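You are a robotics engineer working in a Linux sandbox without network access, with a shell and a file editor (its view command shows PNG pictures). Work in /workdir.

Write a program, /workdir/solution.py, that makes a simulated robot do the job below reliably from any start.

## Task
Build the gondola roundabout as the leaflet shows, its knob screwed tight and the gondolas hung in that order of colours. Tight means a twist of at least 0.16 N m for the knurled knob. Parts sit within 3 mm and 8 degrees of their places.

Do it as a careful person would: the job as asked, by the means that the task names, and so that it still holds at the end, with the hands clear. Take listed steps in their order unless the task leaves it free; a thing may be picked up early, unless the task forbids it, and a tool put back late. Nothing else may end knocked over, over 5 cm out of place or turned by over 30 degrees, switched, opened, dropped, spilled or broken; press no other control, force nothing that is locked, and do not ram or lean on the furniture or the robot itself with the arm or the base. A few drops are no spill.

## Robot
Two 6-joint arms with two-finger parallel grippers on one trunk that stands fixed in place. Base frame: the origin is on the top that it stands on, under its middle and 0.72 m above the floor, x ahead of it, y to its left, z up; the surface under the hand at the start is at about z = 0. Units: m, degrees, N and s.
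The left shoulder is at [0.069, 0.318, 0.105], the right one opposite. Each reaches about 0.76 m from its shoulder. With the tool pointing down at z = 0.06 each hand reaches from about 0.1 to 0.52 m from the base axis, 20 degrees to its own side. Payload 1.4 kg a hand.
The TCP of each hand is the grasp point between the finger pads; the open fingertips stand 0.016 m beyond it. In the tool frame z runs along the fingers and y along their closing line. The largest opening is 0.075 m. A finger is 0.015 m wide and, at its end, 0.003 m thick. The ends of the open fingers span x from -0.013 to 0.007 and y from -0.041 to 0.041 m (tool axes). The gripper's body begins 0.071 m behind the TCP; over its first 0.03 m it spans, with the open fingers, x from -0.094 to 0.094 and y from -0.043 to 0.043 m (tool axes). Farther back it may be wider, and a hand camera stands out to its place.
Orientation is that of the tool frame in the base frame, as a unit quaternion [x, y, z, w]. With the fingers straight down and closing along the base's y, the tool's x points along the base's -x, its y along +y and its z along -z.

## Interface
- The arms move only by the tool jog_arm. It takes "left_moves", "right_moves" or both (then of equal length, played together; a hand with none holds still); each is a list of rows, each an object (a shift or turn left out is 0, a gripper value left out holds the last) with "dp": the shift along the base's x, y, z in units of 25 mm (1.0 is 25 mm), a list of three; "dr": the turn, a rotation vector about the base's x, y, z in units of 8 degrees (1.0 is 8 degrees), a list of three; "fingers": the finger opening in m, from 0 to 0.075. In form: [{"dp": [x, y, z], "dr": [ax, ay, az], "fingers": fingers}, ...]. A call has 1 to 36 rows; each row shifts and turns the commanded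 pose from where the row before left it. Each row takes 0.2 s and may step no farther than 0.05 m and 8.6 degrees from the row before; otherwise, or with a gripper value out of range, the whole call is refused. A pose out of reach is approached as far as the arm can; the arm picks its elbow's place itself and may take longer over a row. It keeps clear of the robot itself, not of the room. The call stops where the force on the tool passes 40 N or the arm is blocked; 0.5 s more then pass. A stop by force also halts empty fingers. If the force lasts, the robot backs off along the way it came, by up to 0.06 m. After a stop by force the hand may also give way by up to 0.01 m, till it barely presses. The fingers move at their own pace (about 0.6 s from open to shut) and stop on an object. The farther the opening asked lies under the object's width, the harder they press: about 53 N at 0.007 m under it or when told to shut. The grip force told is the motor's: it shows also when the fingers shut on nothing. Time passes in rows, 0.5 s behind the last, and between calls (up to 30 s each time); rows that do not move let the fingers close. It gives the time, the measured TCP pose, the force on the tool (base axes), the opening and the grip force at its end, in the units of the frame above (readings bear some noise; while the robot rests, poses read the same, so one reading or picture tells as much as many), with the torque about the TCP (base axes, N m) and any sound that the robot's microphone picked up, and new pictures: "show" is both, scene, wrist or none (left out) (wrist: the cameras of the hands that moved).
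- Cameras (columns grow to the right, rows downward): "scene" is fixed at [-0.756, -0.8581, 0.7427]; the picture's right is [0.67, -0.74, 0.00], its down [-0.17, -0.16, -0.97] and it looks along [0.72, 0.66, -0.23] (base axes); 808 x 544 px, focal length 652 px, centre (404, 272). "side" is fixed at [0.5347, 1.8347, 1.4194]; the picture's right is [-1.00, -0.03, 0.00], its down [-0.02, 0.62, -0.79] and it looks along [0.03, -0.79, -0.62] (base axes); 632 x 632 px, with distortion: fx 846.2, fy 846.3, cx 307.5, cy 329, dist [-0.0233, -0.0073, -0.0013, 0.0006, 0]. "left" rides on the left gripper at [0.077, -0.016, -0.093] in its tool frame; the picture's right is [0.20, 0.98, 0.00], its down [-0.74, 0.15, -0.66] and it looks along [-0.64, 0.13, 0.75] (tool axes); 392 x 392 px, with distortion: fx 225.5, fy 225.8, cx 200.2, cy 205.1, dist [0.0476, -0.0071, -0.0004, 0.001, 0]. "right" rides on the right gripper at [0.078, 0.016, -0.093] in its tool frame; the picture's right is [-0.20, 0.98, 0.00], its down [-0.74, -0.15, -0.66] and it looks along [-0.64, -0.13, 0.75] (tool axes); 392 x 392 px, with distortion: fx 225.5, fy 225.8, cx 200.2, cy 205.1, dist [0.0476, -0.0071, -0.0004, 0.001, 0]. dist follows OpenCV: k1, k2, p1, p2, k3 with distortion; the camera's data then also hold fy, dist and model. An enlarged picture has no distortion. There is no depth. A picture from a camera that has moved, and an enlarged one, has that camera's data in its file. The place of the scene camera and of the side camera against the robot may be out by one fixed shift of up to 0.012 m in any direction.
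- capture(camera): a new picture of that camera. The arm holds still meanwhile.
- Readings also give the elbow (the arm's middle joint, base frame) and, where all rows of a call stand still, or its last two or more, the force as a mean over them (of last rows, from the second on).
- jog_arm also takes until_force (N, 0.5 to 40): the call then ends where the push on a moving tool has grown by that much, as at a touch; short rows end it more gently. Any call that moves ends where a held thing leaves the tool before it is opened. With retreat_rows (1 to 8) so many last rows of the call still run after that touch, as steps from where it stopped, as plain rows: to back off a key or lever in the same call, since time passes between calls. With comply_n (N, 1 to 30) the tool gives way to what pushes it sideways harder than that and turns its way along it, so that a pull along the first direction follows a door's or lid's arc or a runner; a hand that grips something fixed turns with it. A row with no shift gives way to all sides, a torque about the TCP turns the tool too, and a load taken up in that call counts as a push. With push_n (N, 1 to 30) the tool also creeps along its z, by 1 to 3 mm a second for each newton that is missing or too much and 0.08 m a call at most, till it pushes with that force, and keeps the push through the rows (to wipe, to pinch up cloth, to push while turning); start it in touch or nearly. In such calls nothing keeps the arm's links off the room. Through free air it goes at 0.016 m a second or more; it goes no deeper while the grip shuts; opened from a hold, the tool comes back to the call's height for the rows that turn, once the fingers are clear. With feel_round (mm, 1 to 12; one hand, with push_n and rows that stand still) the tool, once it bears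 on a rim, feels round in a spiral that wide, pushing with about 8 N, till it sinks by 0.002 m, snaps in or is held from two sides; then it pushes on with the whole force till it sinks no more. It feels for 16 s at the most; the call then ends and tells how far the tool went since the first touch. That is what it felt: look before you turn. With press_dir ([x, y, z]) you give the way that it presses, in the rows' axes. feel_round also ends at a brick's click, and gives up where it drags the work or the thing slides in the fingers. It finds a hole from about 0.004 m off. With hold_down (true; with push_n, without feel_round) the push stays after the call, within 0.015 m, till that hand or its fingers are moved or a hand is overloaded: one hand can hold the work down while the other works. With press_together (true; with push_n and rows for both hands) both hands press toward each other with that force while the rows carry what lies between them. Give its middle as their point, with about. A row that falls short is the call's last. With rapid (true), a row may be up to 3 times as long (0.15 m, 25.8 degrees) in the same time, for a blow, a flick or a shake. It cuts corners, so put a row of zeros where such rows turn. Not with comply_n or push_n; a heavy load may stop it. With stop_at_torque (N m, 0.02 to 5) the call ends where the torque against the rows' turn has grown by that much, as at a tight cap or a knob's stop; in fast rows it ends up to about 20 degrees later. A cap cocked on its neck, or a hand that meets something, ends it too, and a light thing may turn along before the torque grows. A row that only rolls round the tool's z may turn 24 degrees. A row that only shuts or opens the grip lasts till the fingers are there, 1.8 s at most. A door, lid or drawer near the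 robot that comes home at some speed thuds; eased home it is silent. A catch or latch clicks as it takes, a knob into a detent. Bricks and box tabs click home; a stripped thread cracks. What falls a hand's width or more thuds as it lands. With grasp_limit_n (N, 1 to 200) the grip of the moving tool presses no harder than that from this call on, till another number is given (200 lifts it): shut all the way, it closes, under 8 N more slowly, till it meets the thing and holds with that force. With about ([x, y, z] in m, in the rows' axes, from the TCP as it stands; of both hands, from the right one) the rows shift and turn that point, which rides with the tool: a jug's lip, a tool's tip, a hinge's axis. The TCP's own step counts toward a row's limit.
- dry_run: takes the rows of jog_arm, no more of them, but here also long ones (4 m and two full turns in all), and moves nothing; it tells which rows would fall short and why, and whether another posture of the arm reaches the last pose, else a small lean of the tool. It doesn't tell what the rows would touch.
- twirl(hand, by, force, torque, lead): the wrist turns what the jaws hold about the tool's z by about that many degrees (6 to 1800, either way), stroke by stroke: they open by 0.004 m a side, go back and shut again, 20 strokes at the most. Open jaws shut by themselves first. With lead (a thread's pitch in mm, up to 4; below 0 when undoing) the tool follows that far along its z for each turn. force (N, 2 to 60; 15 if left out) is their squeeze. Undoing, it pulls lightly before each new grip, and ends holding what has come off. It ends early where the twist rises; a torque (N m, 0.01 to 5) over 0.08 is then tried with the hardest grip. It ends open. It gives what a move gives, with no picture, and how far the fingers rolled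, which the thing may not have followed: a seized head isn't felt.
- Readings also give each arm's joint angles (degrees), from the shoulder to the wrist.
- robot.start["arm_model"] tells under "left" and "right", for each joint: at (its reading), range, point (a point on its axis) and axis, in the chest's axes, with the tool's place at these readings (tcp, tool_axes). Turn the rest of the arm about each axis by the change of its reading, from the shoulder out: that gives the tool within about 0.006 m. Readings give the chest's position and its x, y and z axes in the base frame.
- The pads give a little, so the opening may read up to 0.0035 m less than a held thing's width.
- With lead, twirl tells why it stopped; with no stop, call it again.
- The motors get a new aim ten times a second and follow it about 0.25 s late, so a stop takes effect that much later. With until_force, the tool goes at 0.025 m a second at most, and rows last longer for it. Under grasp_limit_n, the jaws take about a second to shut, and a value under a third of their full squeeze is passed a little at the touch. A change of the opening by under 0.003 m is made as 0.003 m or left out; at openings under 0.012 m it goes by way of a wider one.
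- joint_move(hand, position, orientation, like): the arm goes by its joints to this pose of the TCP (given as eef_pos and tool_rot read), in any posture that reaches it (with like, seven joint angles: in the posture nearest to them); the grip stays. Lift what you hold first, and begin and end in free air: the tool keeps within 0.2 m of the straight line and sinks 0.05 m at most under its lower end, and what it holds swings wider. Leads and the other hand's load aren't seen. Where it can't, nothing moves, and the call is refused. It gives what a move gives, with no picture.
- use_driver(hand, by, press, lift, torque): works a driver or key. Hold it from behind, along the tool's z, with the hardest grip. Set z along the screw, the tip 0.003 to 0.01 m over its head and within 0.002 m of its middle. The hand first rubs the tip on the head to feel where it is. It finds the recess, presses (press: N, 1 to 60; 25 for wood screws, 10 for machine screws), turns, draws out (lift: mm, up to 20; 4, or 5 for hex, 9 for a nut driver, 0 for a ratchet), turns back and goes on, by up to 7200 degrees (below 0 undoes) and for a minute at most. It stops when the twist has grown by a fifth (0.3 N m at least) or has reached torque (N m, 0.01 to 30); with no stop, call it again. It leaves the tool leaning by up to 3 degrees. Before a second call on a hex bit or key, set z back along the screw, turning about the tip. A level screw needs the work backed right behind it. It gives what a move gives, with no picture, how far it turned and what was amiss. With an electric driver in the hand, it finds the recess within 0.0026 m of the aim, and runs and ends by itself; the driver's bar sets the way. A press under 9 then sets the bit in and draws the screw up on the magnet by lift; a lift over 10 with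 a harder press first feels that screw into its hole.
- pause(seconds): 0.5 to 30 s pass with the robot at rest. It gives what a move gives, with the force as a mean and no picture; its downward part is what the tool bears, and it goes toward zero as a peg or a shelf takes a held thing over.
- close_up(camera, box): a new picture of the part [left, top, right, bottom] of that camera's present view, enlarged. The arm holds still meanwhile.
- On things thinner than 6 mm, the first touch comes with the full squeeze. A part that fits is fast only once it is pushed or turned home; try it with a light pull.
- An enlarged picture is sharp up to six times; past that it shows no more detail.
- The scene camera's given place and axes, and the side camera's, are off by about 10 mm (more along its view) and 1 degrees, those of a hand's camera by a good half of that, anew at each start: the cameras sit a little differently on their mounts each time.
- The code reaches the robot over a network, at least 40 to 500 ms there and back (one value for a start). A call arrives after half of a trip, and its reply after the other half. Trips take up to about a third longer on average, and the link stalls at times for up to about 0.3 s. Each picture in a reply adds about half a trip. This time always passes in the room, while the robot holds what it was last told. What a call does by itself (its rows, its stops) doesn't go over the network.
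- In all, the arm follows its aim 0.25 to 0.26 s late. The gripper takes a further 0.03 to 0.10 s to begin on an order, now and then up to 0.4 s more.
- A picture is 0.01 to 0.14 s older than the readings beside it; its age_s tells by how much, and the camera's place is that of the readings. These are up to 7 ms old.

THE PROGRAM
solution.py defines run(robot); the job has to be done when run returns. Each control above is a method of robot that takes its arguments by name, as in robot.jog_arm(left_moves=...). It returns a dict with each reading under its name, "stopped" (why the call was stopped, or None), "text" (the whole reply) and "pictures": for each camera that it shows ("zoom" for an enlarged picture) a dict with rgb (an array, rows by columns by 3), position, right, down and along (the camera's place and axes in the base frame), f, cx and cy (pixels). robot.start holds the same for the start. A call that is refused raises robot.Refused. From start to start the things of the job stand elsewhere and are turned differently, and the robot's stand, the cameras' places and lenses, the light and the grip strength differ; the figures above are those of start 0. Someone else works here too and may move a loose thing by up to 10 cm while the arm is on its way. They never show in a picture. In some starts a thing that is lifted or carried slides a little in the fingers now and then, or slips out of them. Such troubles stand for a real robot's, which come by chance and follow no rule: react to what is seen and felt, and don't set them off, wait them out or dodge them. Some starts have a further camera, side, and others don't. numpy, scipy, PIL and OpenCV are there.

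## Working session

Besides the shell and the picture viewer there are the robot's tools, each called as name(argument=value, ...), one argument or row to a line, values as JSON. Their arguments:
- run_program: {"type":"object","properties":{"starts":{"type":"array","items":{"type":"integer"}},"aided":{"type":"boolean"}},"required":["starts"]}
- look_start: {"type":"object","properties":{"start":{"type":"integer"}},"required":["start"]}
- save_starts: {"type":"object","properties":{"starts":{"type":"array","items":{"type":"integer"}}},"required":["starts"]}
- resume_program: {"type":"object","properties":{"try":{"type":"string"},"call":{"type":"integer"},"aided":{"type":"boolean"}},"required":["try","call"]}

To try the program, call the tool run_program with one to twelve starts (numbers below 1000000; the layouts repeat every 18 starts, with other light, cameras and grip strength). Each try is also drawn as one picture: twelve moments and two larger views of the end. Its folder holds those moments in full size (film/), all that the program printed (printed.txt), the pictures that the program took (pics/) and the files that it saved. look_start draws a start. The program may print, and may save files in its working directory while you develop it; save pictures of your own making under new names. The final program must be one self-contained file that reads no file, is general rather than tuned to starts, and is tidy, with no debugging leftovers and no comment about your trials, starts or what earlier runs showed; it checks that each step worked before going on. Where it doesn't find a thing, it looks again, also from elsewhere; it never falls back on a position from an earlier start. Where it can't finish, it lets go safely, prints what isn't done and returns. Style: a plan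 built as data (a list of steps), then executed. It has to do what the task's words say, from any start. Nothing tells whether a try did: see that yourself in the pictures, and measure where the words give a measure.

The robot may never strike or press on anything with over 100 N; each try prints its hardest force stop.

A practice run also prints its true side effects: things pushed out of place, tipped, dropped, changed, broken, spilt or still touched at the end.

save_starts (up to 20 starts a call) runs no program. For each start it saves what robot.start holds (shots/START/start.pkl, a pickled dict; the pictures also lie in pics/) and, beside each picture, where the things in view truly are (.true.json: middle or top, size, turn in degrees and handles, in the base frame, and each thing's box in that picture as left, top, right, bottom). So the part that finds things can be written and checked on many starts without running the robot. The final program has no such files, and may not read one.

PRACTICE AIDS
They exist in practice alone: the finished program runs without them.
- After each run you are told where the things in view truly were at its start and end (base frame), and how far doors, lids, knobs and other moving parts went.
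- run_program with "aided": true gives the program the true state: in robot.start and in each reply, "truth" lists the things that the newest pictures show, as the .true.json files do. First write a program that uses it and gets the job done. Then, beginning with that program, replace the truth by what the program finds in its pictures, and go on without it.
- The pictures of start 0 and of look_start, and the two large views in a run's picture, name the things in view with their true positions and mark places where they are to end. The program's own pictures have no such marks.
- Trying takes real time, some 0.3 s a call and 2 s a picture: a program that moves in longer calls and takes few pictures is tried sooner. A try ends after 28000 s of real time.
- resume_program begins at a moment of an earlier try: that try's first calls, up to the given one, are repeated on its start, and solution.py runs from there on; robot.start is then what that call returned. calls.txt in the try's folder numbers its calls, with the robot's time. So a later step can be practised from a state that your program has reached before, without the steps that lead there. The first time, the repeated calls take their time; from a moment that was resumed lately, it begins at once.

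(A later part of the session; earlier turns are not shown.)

View /workdir/dev/m.png

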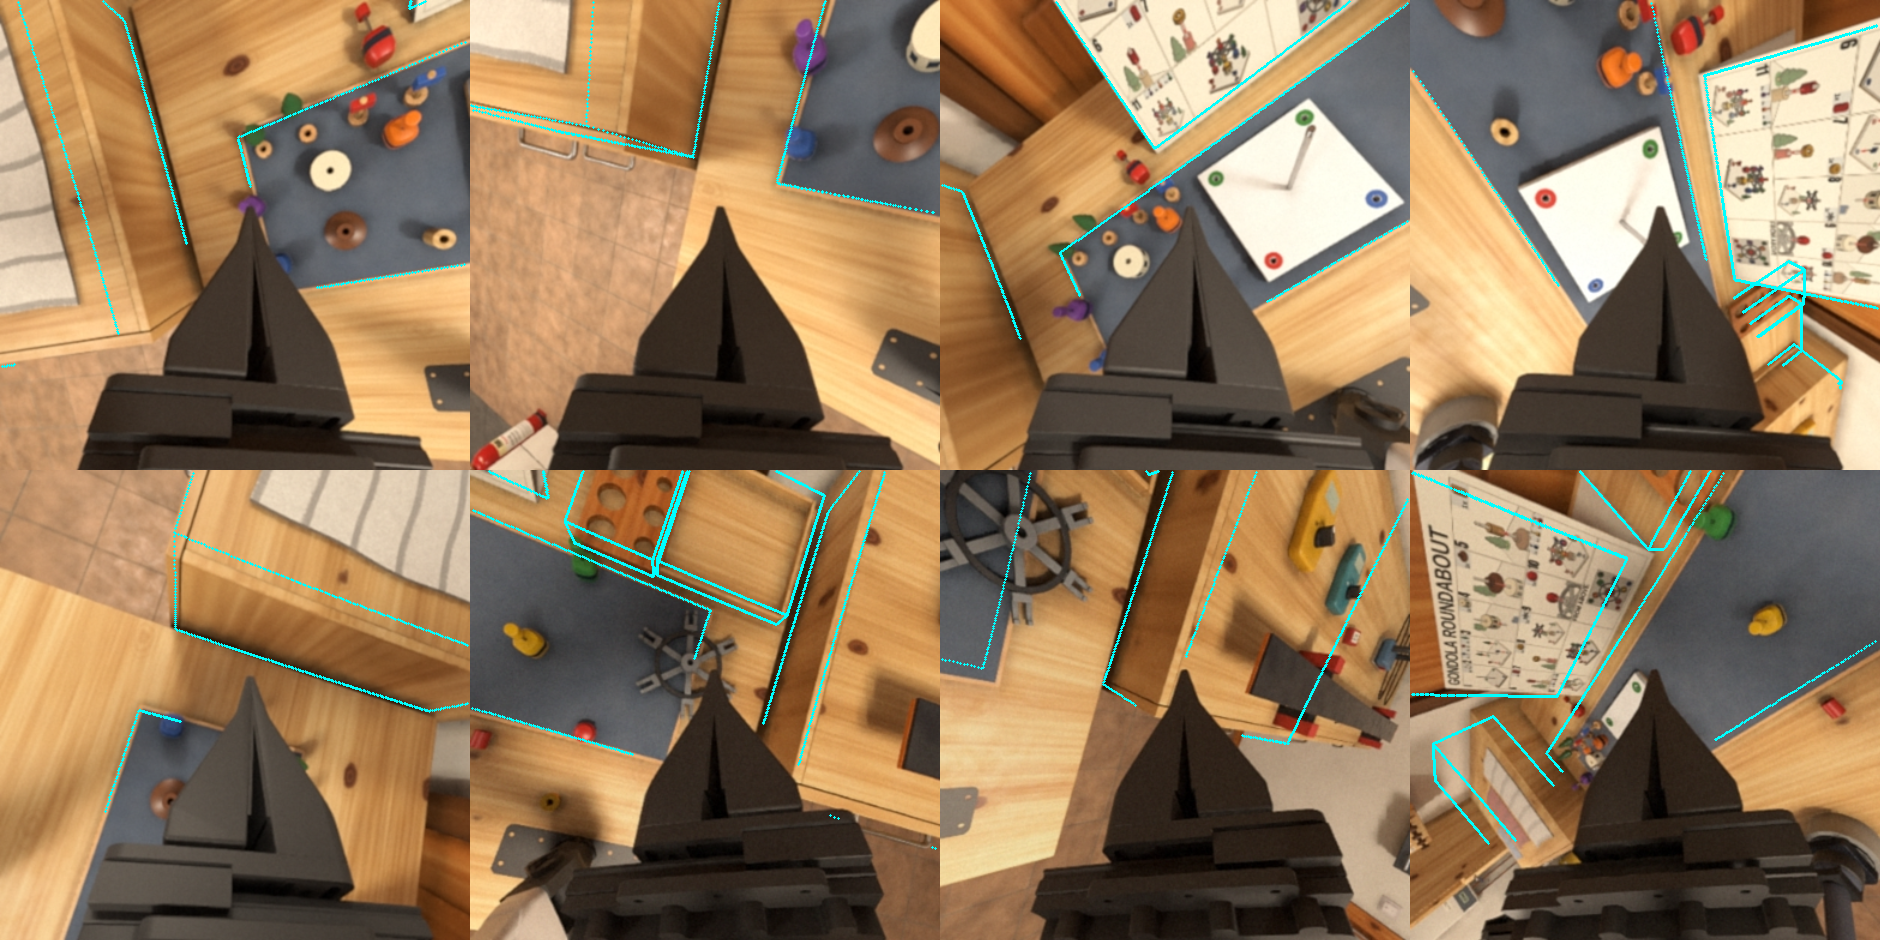

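```bash
cd /workdir && ls -la . src dev && wc -l src/*.py && cat src/a_geometry.py
```

```text
.:
total 48
drwxr-xr-x  8 agent agent  4096 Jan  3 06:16 .
drwxr-xr-x 22 root  root   4096 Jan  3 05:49 ..
drwxr-xr-x  2 agent agent  4096 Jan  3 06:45 dev
drwxr-xr-x  2 agent agent  4096 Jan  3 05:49 pics
drwxr-xr-x 30 agent agent  4096 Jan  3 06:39 runs
drwxr-xr-x 20 agent agent  4096 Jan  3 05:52 shots
-rw-r--r--  1 agent agent 10902 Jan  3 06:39 solution.py
drwxr-xr-x  2 agent agent  4096 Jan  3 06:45 src
drwxr-xr-x  3 agent agent  4096 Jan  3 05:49 start0

dev:
total 27064
drwxr-xr-x 2 agent agent     4096 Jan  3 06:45 .
drwxr-xr-x 8 agent agent     4096 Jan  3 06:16 ..
-rw-r--r-- 1 agent agent 23405743 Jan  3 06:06 ba.pkl
-rw-r--r-- 1 agent agent     1694 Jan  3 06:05 ba0.py
-rw-r--r-- 1 agent agent     1602 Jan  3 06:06 ba1.py
-rw-r--r-- 1 agent agent    20338 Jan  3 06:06 ba2.pkl
-rw-r--r-- 1 agent agent     1944 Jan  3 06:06 ba2.py
-rw-r--r-- 1 agent agent     2735 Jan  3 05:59 base0.py
-rw-r--r-- 1 agent agent     1922 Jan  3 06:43 dimfit.py
-rw-r--r-- 1 agent agent     4679 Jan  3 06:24 dims.py
-rw-r--r-- 1 agent agent      905 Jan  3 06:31 keys.py
-rw-r--r-- 1 agent agent     1935 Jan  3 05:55 kin.py
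-rw-r--r-- 1 agent agent      777 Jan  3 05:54 kin0.py
-rw-r--r-- 1 agent agent      460 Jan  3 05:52 lay.py
-rw-r--r-- 1 agent agent     2589 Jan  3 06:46 lib.py
-rw-r--r-- 1 agent agent  2145047 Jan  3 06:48 m.png
-rw-r--r-- 1 agent agent  2025062 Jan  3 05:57 m2.png
-rw-r--r-- 1 agent agent      756 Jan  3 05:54 mont.py
-rw-r--r-- 1 agent agent     4875 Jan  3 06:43 sift_cal.py
-rw-r--r-- 1 agent agent     3186 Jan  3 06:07 sv.py
-rw-r--r-- 1 agent agent      615 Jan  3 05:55 t1.py
-rw-r--r-- 1 agent agent      317 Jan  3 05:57 t2.py
-rw-r--r-- 1 agent agent      920 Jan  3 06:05 t3.py
-rw-r--r-- 1 agent agent     1129 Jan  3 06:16 t4.py
-rw-r--r-- 1 agent agent     1039 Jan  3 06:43 t5.py
-rw-r--r-- 1 agent agent     1896 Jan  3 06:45 t6.py
-rw-r--r-- 1 agent agent     2579 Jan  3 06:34 x1.py
-rw-r--r-- 1 agent agent     2224 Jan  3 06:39 x2.py
-rw-r--r-- 1 agent agent      624 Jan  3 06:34 xa.py

src:
total 60
drwxr-xr-x 2 agent agent 4096 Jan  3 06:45 .
drwxr-xr-x 8 agent agent 4096 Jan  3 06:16 ..
-rw-r--r-- 1 agent agent 7741 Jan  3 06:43 a_geometry.py
-rw-r--r-- 1 agent agent 4738 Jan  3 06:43 b_views.py
-rw-r--r-- 1 agent agent 5149 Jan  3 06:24 c_shapes.py
-rw-r--r-- 1 agent agent 6157 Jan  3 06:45 d_parts.py
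-rw-r--r-- 1 agent agent 9953 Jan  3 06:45 e_fitting.py
-rw-r--r-- 1 agent agent 6846 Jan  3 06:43 f_survey.py
  214 src/a_geometry.py
  100 src/b_views.py
  100 src/c_shapes.py
  145 src/d_parts.py
  207 src/e_fitting.py
  146 src/f_survey.py
  912 total
"""Builds the gondola roundabout of the leaflet.

The hands first survey the table, which also calibrates the arms. Then the steps of PLAN are
carried out one by one: a part is found, brought within the left hand's reach and stood upright
if need be, fitted under the eyes of both hand cameras, and checked. Units: m, degrees, N.
"""
import itertools
import math
from dataclasses import dataclass, field

import cv2
import numpy as np
from scipy import ndimage
from scipy.optimize import least_squares
from scipy.spatial.transform import Rotation

MM = 0.001
UP = np.array([0.0, 0.0, 1.0])


class Trouble(Exception):
    """Something did not go as planned; the step may be tried again."""


# ---------------------------------------------------------------- poses (4 x 4 matrices)

def turn(axis, degrees):
    """A turn about the x (0), y (1) or z (2) axis."""
    c, s = math.cos(math.radians(degrees)), math.sin(math.radians(degrees))
    i, j = (axis + 1) % 3, (axis + 2) % 3
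    pose = np.eye(4)
    pose[i, i], pose[i, j], pose[j, i], pose[j, j] = c, -s, s, c
    return pose


def shift(vector):
    pose = np.eye(4)
    pose[:3, 3] = vector
    return pose


def pose_of(position, rotvec=(0, 0, 0)):
    pose = shift(position)
    pose[:3, :3] = cv2.Rodrigues(np.radians(np.asarray(rotvec, float)))[0]
    return pose


def inverse(pose):
    back = np.eye(4)
    back[:3, :3] = pose[:3, :3].T
    back[:3, 3] = -pose[:3, 3] @ pose[:3, :3]
    return back


def apply(pose, points):
    return np.asarray(points, float) @ pose[:3, :3].T + pose[:3, 3]


def raised(pose, height):
    return shift(UP * height) @ pose


def difference(start, end):
    """The shift and the rotation vector, in base axes, that lead from one pose to another."""
    rotvec = Rotation.from_matrix(end[:3, :3] @ start[:3, :3].T).as_rotvec(degrees=True)
    return end[:3, 3] - start[:3, 3], rotvec


def moved(pose, by, rotvec=(0, 0, 0)):
    """The pose shifted, and turned about its own origin, in base axes."""
    result = pose_of((0, 0, 0), rotvec) @ pose
    result[:3, 3] = pose[:3, 3] + by
    return result


def norm(vector):
    return np.linalg.norm(vector, axis=-1)


def unit(vector):
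    return vector / np.maximum(np.linalg.norm(vector, axis=-1, keepdims=True), 1e-12)


def wrap(degrees, period=360.0):
    return (degrees + period / 2) % period - period / 2


def bearing(vector):
    return math.degrees(math.atan2(vector[1], vector[0]))


def heading(degrees):
    return np.array([math.cos(math.radians(degrees)), math.sin(math.radians(degrees)), 0.0])


def lean(pose):
    """The angle between a pose's z axis and the vertical."""
    return math.degrees(math.acos(min(1.0, max(-1.0, pose[2, 2]))))


def upright(position, yaw=0.0):
    return shift(position) @ turn(2, yaw)


def pointing(yaw, tilt):
    """The tool pointing down, its fingers then swung by tilt toward the bearing yaw."""
    return turn(2, yaw) @ turn(1, 180 - tilt)


# ---------------------------------------------------------------- kinematics

UPPER_ARM, FOREARM, WRIST_LINK = 0.264, (0.245, 0.0, 0.06), 0.074
TCP_FROM_WRIST = np.array([0.0441, 0.0, 0.1662])
LINK_MASSES = (1.47, 0.98, 0.47, 0.4, 0.7)
SAG = np.array([0.0, 0.065, 0.065, 0.4, 0.35, 0.0])  # degrees per N m of gravity load


class Kinematics:
    """One arm. Joints: yaw, shoulder, elbow, wrist pitch, wrist swing, roll.

    flange() is the pose that the robot reads; camera() and tool() add what calibration found.
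    """

    def __init__(self, side, start):
        self.side, self.sign = side, 1 if side == "left" else -1
        model = start["arm_model"][side]
        self.foot = np.array([*model["point"][0][:2], 0.0]) + start["chest position"]
        ends = [self.joints_of(angles) for angles in np.transpose(model["range"])]
        self.low, self.high = np.min(ends, 0), np.max(ends, 0)
        read = self.flange(self.joints_of(model["at"]))
        self.told_mount = inverse(read) @ camera_pose(start["pictures"][side])
        self.mount = self.told_mount
        self.camera_in_tool = self.told_mount
        self.offsets, self.sag = np.zeros(6), SAG

    def joints_of(self, angles):
        s = self.sign
        return np.array([-s * angles[0], angles[1], angles[3], angles[4],
                         s * (angles[5] - 90), -s * angles[6]])

    def frames(self, q):
        """The frames behind each of the six joints, and the flange."""
        yaw = shift(self.foot) @ turn(2, q[0])
        shoulder = yaw @ shift((0.02, 0, 0)) @ turn(1, q[1])
        elbow = shoulder @ shift((0, 0, UPPER_ARM)) @ turn(1, q[2] - 90)
        pitch = elbow @ shift(FOREARM) @ turn(1, q[3])
        swing = pitch @ shift((WRIST_LINK, 0, 0)) @ turn(2, q[4])
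        roll = swing @ turn(0, q[5])
        return yaw, shoulder, elbow, pitch, swing, roll, roll @ turn(1, 90) @ shift(TCP_FROM_WRIST)

    def flange(self, q):
        return self.frames(q)[-1]

    def flange_joints(self, pose):
        """The joints that give this flange pose, whatever their limits; None if out of reach."""
        wrist = pose[:3, 3] - pose[:3, :3] @ TCP_FROM_WRIST - self.foot
        yaw = bearing(wrist)
        m = turn(2, -yaw) @ pose
        swing = math.degrees(math.asin(max(-1.0, min(1.0, m[1, 2]))))
        pitch = math.atan2(-m[2, 2], m[0, 2])
        roll = math.degrees(math.atan2(m[1, 0], m[1, 1]))
        out = math.hypot(wrist[0], wrist[1]) - 0.02 - WRIST_LINK * math.cos(pitch)
        high = wrist[2] + WRIST_LINK * math.sin(pitch)
        fore = math.hypot(*FOREARM)
        cosine = (out * out + high * high - UPPER_ARM ** 2 - fore ** 2) / (2 * UPPER_ARM * fore)
        if abs(cosine) > 1:
            return None
        bend = math.acos(cosine)
        shoulder = math.degrees(math.atan2(out, high)
                                - math.atan2(fore * math.sin(bend), UPPER_ARM + fore * cosine))
        elbow = math.degrees(bend + math.atan2(FOREARM[2], FOREARM[0]))
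        return np.array([yaw, shoulder, elbow, math.degrees(pitch) - shoulder - elbow + 90, swing, roll])

    def slack(self, q):
        """Degrees left to the nearest joint limit."""
        return -180.0 if q is None else min((q - self.low).min(), (self.high - q).min())

    def axes(self, q):
        """A point on each joint's axis, the axes, and the flange."""
        frames = self.frames(q)
        return (np.array([f[:3, 3] for f in frames[:6]]),
                np.array([f[:3, k] for f, k in zip(frames, (2, 1, 1, 1, 2, 0))]), frames[6])

    def weight_torques(self, q):
        at, axes, flange = self.axes(q)
        centres = np.array([(at[1] + at[2]) / 2, (at[2] + at[3]) / 2, (at[3] + at[4]) / 2, at[4],
                            apply(flange, (-0.044, 0, -0.09))])
        carried = np.triu(np.ones((6, 5)), -1) * LINK_MASSES
        lever = carried @ centres - carried.sum(1)[:, None] * at
        return 9.81 * (axes[:, 1] * lever[:, 0] - axes[:, 0] * lever[:, 1])

    def bent(self, q):
        """How far the joints truly are from their readings."""
        return self.offsets + self.sag * self.weight_torques(q)

    def camera(self, q):
        return self.flange(q + self.bent(q)) @ self.mount

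    def tool(self, q):
        return self.camera(q) @ inverse(self.camera_in_tool)

    def joints(self, tool):
        """The readings at which the tool truly has this pose; None if out of reach."""
        true = self.flange_joints(tool @ self.camera_in_tool @ inverse(self.mount))
        return None if true is None else true - self.bent(true - self.offsets)


def camera_pose(picture):
    pose = shift(picture["position"])
    axes = np.transpose([picture["right"], picture["down"], picture["along"]])
    pose[:3, :3] = Rotation.from_matrix(axes).as_matrix()
    return pose
```

```bash
cd /workdir && cat src/b_views.py src/c_shapes.py src/d_parts.py
```

```text
# ---------------------------------------------------------------- the gripper's shape (tool frame)

# Cross-sections of a finger: z, x of its back edge, x of its front edge, thickness.
FINGER = np.array([(16, -5, 6, 3), (-5, -23, 6.5, 6), (-20, -36, 7, 11), (-35, -49, 7, 18),
                   (-45, -66, 7, 23), (-53, -94, 7, 26), (-70, -94, 7, 27)]) * MM
GRIPPER_PLATE = np.array(list(itertools.product((-94, 7), (-46, 46), (-87, -63)))) * MM


def gripper_blocks(opening):
    """The corners of convex blocks that make up the fingers and their plate."""
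    blocks = [GRIPPER_PLATE]
    for side in (-1, 1):
        rings = [[(x, side * (opening / 2 + y), z) for x in (back, front) for y in (0, thick)]
                 for z, back, front, thick in FINGER]
        blocks += [np.array(a + b) for a, b in zip(rings, rings[1:])]
    return blocks


# ---------------------------------------------------------------- pictures

class View:
    """A picture with its camera. Hand cameras are placed by the calibrated kinematics."""

    def __init__(self, picture, kin=None, opening=0.0):
        self.rgb = np.ascontiguousarray(picture["rgb"], np.uint8)
        self.size = np.array(self.rgb.shape[1::-1])
        self.focal = np.array([picture["f"], picture.get("fy", picture["f"])])
        self.centre = np.array([picture["cx"], picture["cy"]]) - 0.5
        self.dist = np.array(picture["dist"], float) if "dist" in picture else None
        self.kin, self.opening, self.cache = kin, opening, {}
        self.pose = camera_pose(picture)
        self.clear = np.ones(self.rgb.shape[:2], np.uint8)
        if kin:
            self.q = kin.flange_joints(self.pose @ inverse(kin.told_mount))
            self.place()

    def place(self):
        self.pose = self.kin.camera(self.q)
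        self.tool = self.pose @ inverse(self.kin.camera_in_tool)

    def hide(self, blocks, margin):
        """Marks what these convex blocks cover, and margin pixels round it, as not to be used."""
        covered = np.zeros_like(self.clear)
        for corners in blocks:
            if self.depth(corners).min() > 0.01:
                outline = np.clip(self.project(corners), -20000, 20000).round().astype(np.int32)
                cv2.fillConvexPoly(covered, cv2.convexHull(outline), 1)
        self.clear[cv2.distanceTransform(1 - covered, cv2.DIST_L2, 3) <= margin] = 0

    def hide_own_gripper(self, margin):
        """margin is in metres at the fingertips."""
        self.clear[:] = 1
        self.hide([apply(self.tool, block) for block in gripper_blocks(self.opening)],
                  margin / 0.12 * self.focal[0])

    def depth(self, points):
        return (np.asarray(points, float) - self.pose[:3, 3]) @ self.pose[:3, 2]

    def project(self, points):
        local = (np.asarray(points, float) - self.pose[:3, 3]) @ self.pose[:3, :3]
        flat = local[..., :2] / np.maximum(local[..., 2:], 1e-4)
        if self.dist is not None:
            k1, k2, p1, p2 = self.dist[:4]
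            near = np.clip(flat, -1.2, 1.2)
            x, y = near[..., 0], near[..., 1]
            r2 = x * x + y * y
            flat = flat * (1 + k1 * r2 + k2 * r2 * r2)[..., None] + np.stack(
                [2 * p1 * x * y + p2 * (r2 + 2 * x * x), p1 * (r2 + 2 * y * y) + 2 * p2 * x * y], -1)
        return flat * self.focal + self.centre

    def local_rays(self, pixels):
        flat = (np.reshape(pixels, (-1, 2)).astype(float) - self.centre) / self.focal
        if self.dist is not None:
            flat = cv2.undistortPoints(flat[:, None], np.eye(3), self.dist)[:, 0]
        return unit(np.c_[flat, np.ones(len(flat))])

    def on_level(self, pixels, height):
        """Where the rays of these pixels meet a level plane."""
        rays = self.local_rays(pixels) @ self.pose[:3, :3].T
        return self.pose[:3, 3] + rays * ((height - self.pose[2, 3]) / np.minimum(rays[:, 2:], -1e-3))

    def shows(self, pixels, border=1):
        inside = ((pixels >= border) & (pixels <= self.size - 1 - border)).all(-1)
        index = np.clip(pixels, 0, self.size - 1).round().astype(int)
        return inside & (self.clear[index[..., 1], index[..., 0]] > 0)

    def scale(self, point):
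        """Pixels per metre at a point."""
        return self.focal[0] / max(self.depth(point), 0.02)


def sample(image, pixels):
    """Interpolated values of an image at an array of pixel positions."""
    flat = np.reshape(pixels, (-1, 2)).astype(np.float32)
    width = 1024
    grid = np.resize(flat, (-(-len(flat) // width), width, 2))
    values = cv2.remap(image, grid, None, cv2.INTER_LINEAR, borderMode=cv2.BORDER_REPLICATE)
    return values.reshape(grid.shape[0] * width, -1)[:len(flat)].reshape(pixels.shape[:-1] + image.shape[2:])


# ---------------------------------------------------------------- shapes

@dataclass
class Face:
    corners: np.ndarray   # four, counter-clockwise seen from outside; a triangle repeats one
    colour: str
    play: float = 0.0     # how far the real outline may lie from this one


def lathe(profile, colour, centre=(0, 0), play=0.0, sides=28):
    """A body of revolution. The profile, (r, z[, colour from here on]) in mm, runs up the outside."""
    angles = np.arange(sides + 1) % sides * 2 * math.pi / sides
    circle = np.c_[np.cos(angles), np.sin(angles)] * (1 + (math.pi / sides) ** 2 / 4)
    rings = [np.c_[circle * r + centre, np.full(sides + 1, z)] * MM for r, z, *_ in profile]
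    faces = []
    for point, low, high in zip(profile, rings, rings[1:]):
        colour = point[2] if len(point) > 2 else colour
        faces += [Face(np.array([low[k], low[k + 1], high[k + 1], high[k]]), colour, play * MM)
                  for k in range(sides)]
    return faces


def tube(radius, height, colour, bore=4.75, chamfer=0.8):
    c = chamfer
    return lathe([(bore, c), (bore + c, 0), (radius - c, 0), (radius, c), (radius, height - c),
                  (radius - c, height), (bore + c, height), (bore, height - c, "any"), (bore, c)], colour)


def block(xs, ys, zs, colour, yaw=0.0):
    corners = apply(turn(2, yaw), np.array(list(itertools.product(xs, ys, zs))) * MM)
    sides = ((0, 1, 3, 2), (4, 6, 7, 5), (0, 4, 5, 1), (2, 3, 7, 6), (0, 2, 6, 4), (1, 5, 7, 3))
    return [Face(corners[list(side)], colour) for side in sides]


class Shape:
    """A surface of flat faces that tells which of its edges and colours a camera would see."""

    def __init__(self, faces):
        self.corners = np.array([face.corners for face in faces])
        self.colours = np.array([face.colour for face in faces])
        area = np.cross(self.corners[:, 2] - self.corners[:, 0], self.corners[:, 3] - self.corners[:, 1])
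        self.normals, self.areas, self.centres = unit(area), norm(area) / 2, self.corners.mean(1)
        shared = {}
        for number, corners in enumerate(np.round(self.corners, 6)):
            for a, b in zip(map(tuple, corners), map(tuple, np.roll(corners, -1, 0))):
                if a != b:
                    shared.setdefault((min(a, b), max(a, b)), []).append(number)
        self.edges = np.array(list(shared))
        self.beside = np.array([(numbers[0], numbers[-1]) for numbers in shared.values()])
        one, other = self.beside.T
        self.play = np.array([face.play for face in faces])[one]
        self.painted = (one == other) | (self.colours[one] != self.colours[other])
        self.creased = (self.normals[one] * self.normals[other]).sum(1) < 0.8
        points = self.corners.reshape(-1, 3)
        self.middle = (points.min(0) + points.max(0)) / 2
        self.reach = norm(points - self.middle).max()

    def hides(self, points, eye):
        """Which points (in the shape's frame) lie behind one of its faces."""
        height = ((eye - self.centres) * self.normals).sum(1)
        front = height > 0
        corners, rays = self.corners[front] - eye, (points - eye).astype(np.float32)
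        walls = np.cross(np.roll(corners, -1, 1), corners).astype(np.float32)
        behind = -(rays - 0.6 * MM * unit(rays)) @ self.normals[front].T.astype(np.float32) > height[front]
        for k in range(4):
            behind &= rays @ walls[:, k].T >= 0
        return behind.any(1)

    def outline(self, eye, count):
        """About count points on the visible edges: place, direction, weight and play."""
        front = (((eye - self.centres) * self.normals).sum(1) > 0)[self.beside]
        plain = (front[:, 0] != front[:, 1]) | (self.painted & front.any(1))
        weight = np.where(plain, 1.0, 0.5 * (self.creased & front.any(1)))
        run = self.edges[:, 1] - self.edges[:, 0]
        length = norm(np.cross(run, unit(self.edges[:, 0] - eye))) * (weight > 0)
        which, share = spread_evenly(length, int(count * 1.4))
        points = self.edges[which, 0] + run[which] * share[:, None]
        seen = ~self.hides(points, eye)
        which = which[seen]
        return points[seen], unit(run[which]), weight[which], self.play[which]

    def skin(self, eye, count):
        """About count points on the visible faces, and their colours."""
        facing = np.maximum((unit(eye - self.centres) * self.normals).sum(1) - 0.2, 0)
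        which, u = spread_evenly(self.areas * facing * (self.colours != "any"), count)
        u, v = 0.1 + 0.8 * u[:, None], 0.1 + 0.8 * (np.arange(count) * 0.618 % 1)[:, None]
        a, b, c, d = self.corners[which].transpose(1, 0, 2)
        points = (a * (1 - u) + b * u) * (1 - v) + (d * (1 - u) + c * u) * v
        seen = ~self.hides(points, eye)
        return points[seen], self.colours[which[seen]]


def spread_evenly(sizes, count):
    """Deals count marks over pieces of these sizes: each mark's piece, and how far into it."""
    ends = np.cumsum(sizes)
    marks = (np.arange(count) + 0.5) / count * ends[-1]
    which = np.searchsorted(ends, marks)
    return which, 1 - (ends[which] - marks) / np.maximum(sizes[which], 1e-12)


# ---------------------------------------------------------------- the parts (lengths in mm)

COLOURS = {  # hue, saturation, value
    "red": ((-14, 10), (0.55, 1), (0.25, 1)),
    "orange": ((13, 32), (0.74, 1), (0.4, 1)),
    "yellow": ((36, 58), (0.65, 1), (0.35, 1)),
    "green": ((75, 150), (0.35, 1), (0.1, 1)),
    "blue": ((205, 240), (0.52, 1), (0.18, 1)),
    "purple": ((265, 320), (0.4, 1), (0.15, 1)),
    "brown": ((6, 26), (0.45, 0.82), (0.2, 0.62)),
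    "wood": ((22, 42), (0.3, 0.72), (0.4, 1)),
    "brass": ((30, 60), (0.55, 1), (0.25, 1)),
    "cream": ((22, 60), (0.1, 0.42), (0.5, 1)),
    "white": ((0, 360), (0, 0.2), (0.6, 1)),
    "grey": ((0, 360), (0, 0.25), (0.12, 0.75)),
    "dark": ((0, 360), (0, 1), (0, 0.3)),
    "felt": ((200, 260), (0.1, 0.45), (0.2, 0.75)),
    "steel": ((0, 360), (0, 0.65), (0, 1)),
    "any": ((0, 360), (0, 1), (0, 1)),
}


@dataclass
class Solid:
    """A cylinder or a box that has to be kept clear of."""
    pose: np.ndarray
    half: np.ndarray
    round: bool

    def distances(self, points):
        local = np.abs((points - self.pose[:3, 3]) @ self.pose[:3, :3])
        if self.round:
            local[:, 0], local[:, 1] = np.hypot(local[:, 0], local[:, 1]), -1.0
        over = local - self.half
        return norm(np.maximum(over, 0)) + np.minimum(over.max(1), 0)


def drum(radius, bottom, top, centre=(0, 0)):
    return Solid(shift(np.array([*centre, (bottom + top) / 2]) * MM),
                 np.array([radius, radius, (top - bottom) / 2]) * MM, True)


def box(xs, ys, zs, yaw=0.0):
    ends = np.array([xs, ys, zs]) * MM
    return Solid(turn(2, yaw) @ shift(ends.mean(1)), np.ptp(ends, axis=1) / 2, False)


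@dataclass
class Kind:
    """A kind of thing. Its frame stands in the middle of its foot, z up."""
    shape: Shape
    colour: str
    solids: list
    radius: float
    height: float
    period: float = 0.0     # it looks the same after this turn; 0 if it is round
    lying: tuple = None     # when it lies: the angle of its axis, the height of its foot's middle
    grips: tuple = ()       # the heights at which the fingertips may hold it, and its widths there


PLATE_TOP, MAST_TOP, SOCKET_DEPTH, SOCKET_OFFSET = 20, 178, 12, 78
SOCKETS = {"near right": (-1, -1, "blue"), "near left": (-1, 1, "red"),
           "far right": (1, -1, "green"), "far left": (1, 1, "green")}


def base_kind():
    top = PLATE_TOP + 0.2
    faces = block((-100, 100), (-100, 100), (0, PLATE_TOP), "white")
    faces += lathe([(4, PLATE_TOP), (4, MAST_TOP - 1), (3, MAST_TOP), (0, MAST_TOP)], "steel", sides=16)
    for x, y, colour in SOCKETS.values():
        faces += lathe([(13, top), (5, top)], colour, (x * SOCKET_OFFSET, y * SOCKET_OFFSET), sides=20)
    return Kind(Shape(faces), "white", [box((-100, 100), (-100, 100), (0, PLATE_TOP)), drum(4, 0, MAST_TOP)],
                100, PLATE_TOP, period=360)


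def wheel_kind():
    faces = tube(15, 24, "grey") + lathe([(50, 0), (57, 0), (57, 7.4), (50, 7.4), (50, 0)], "dark", sides=36)
    solids = [drum(15, 0, 24), drum(57, 0, 7.5)]
    for yaw in range(0, 360, 60):
        fork = [((57.5, 66), (-10, 10), (0, 11))]
        for side in ((4, 10), (-10, -4)):
            fork += [((66, 86.5), side, (0, 7.5)), ((86.5, 91), side, (0, 10.7))]
        faces += block((14, 50), (-5, 5), (0, 7), "grey", yaw)
        faces += [face for ends in fork for face in block(*ends, "grey", yaw)]
        solids += [box(*ends, yaw) for ends in fork]
    return Kind(Shape(faces), "dark", solids, 91, 24, period=60, grips=((11, 30),))


def tube_kind(radius, height, colour, grip):
    return Kind(Shape(tube(radius, height, colour)), colour, [drum(radius, 0, height)], radius, height,
                lying=(90, radius), grips=((grip, 2 * radius),))


def roof_kind():
    profile = [(4.7, 0), (29, 0), (29, 3), (12, 12), (12, 21.2), (11.2, 22), (5.5, 22), (4.7, 21.2, "any"), (4.7, 0)]
    return Kind(Shape(lathe(profile, "brown")), "brown", [drum(29, 0, 6), drum(22, 0, 10), drum(12, 0, 22)],
                29, 22, grips=((14, 24),))


def knob_kind():
    profile = [(0, 0, "any"), (4, 0, "red"), (14.8, 0), (14.8, 14), (13.5, 14), (11.8, 20), (0, 20)]
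    return Kind(Shape(lathe(profile, "red", play=0.25)), "red", [drum(15, 0, 20)], 15, 20,
                lying=(90, 14.5), grips=((4, 29.5),))


def flag_kind(colour):
    faces = lathe([(0, 0), (3.2, 0), (4, 0.8), (4, 63.3), (3.3, 64), (0, 64)], "wood", sides=16)
    faces += block((-4.5, 4.5), (-13, 13), (43, 62.4), colour)
    return Kind(Shape(faces), colour, [drum(4, 0, 64), box((-4.5, 4.5), (-13, 13), (43, 62.4))], 13, 64,
                period=180, lying=(90, 4.3), grips=((48, 9),))


def fir_kind():
    profile = [(0, 0), (3.2, 0), (4, 0.8), (4, 22, "green"), (10.3, 22), (10.3, 25), (15, 29.2), (9.2, 39.5),
               (12.5, 41.4), (6.2, 52.5), (8.9, 53.4), (3, 69), (0, 69)]
    return Kind(Shape(lathe(profile, "wood", play=0.2, sides=20)), "green",
                [drum(4, 0, 22), drum(15, 22, 39), drum(12.5, 39, 53), drum(9, 53, 69)], 15, 69,
                lying=(102, 21), grips=((24, 30),))


def gondola_kind(colour):
    body = [(0, 0), (12, 0), (16.3, 4.5), (17, 17, "dark"), (17, 26.5, colour), (16, 30), (13.5, 35), (0, 39.5)]
    head = [(0, 60), (7, 60), (7.8, 60.8), (7.8, 73.2), (7, 74), (0, 74)]
    faces = (lathe(body, colour, play=1.2, sides=20) + lathe([(2.4, 38), (2.4, 60)], "steel", sides=12)
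             + lathe(head, colour, sides=20))
    return Kind(Shape(faces), colour, [drum(17.5, 0, 38), drum(2.4, 38, 60), drum(7.8, 60, 74)], 17, 74,
                lying=(90, 17), grips=((64, 15.6),))


KINDS = {
    "base": base_kind(),
    "wheel": wheel_kind(),
    "house": tube_kind(26, 30, "cream", 14),
    "roof": roof_kind(),
    "long sleeve": tube_kind(12, 36, "wood", 18),
    "short sleeve": tube_kind(10, 24, "red", 8),
    "ring": tube_kind(13, 9, "brass", 2),
    "knob": knob_kind(),
    "fir": fir_kind(),
    **{f"{colour} flag": flag_kind(colour) for colour in ("blue", "red")},
    **{f"{colour} gondola": gondola_kind(colour)
       for colour in ("blue", "yellow", "red", "purple", "orange", "green")},
}
```

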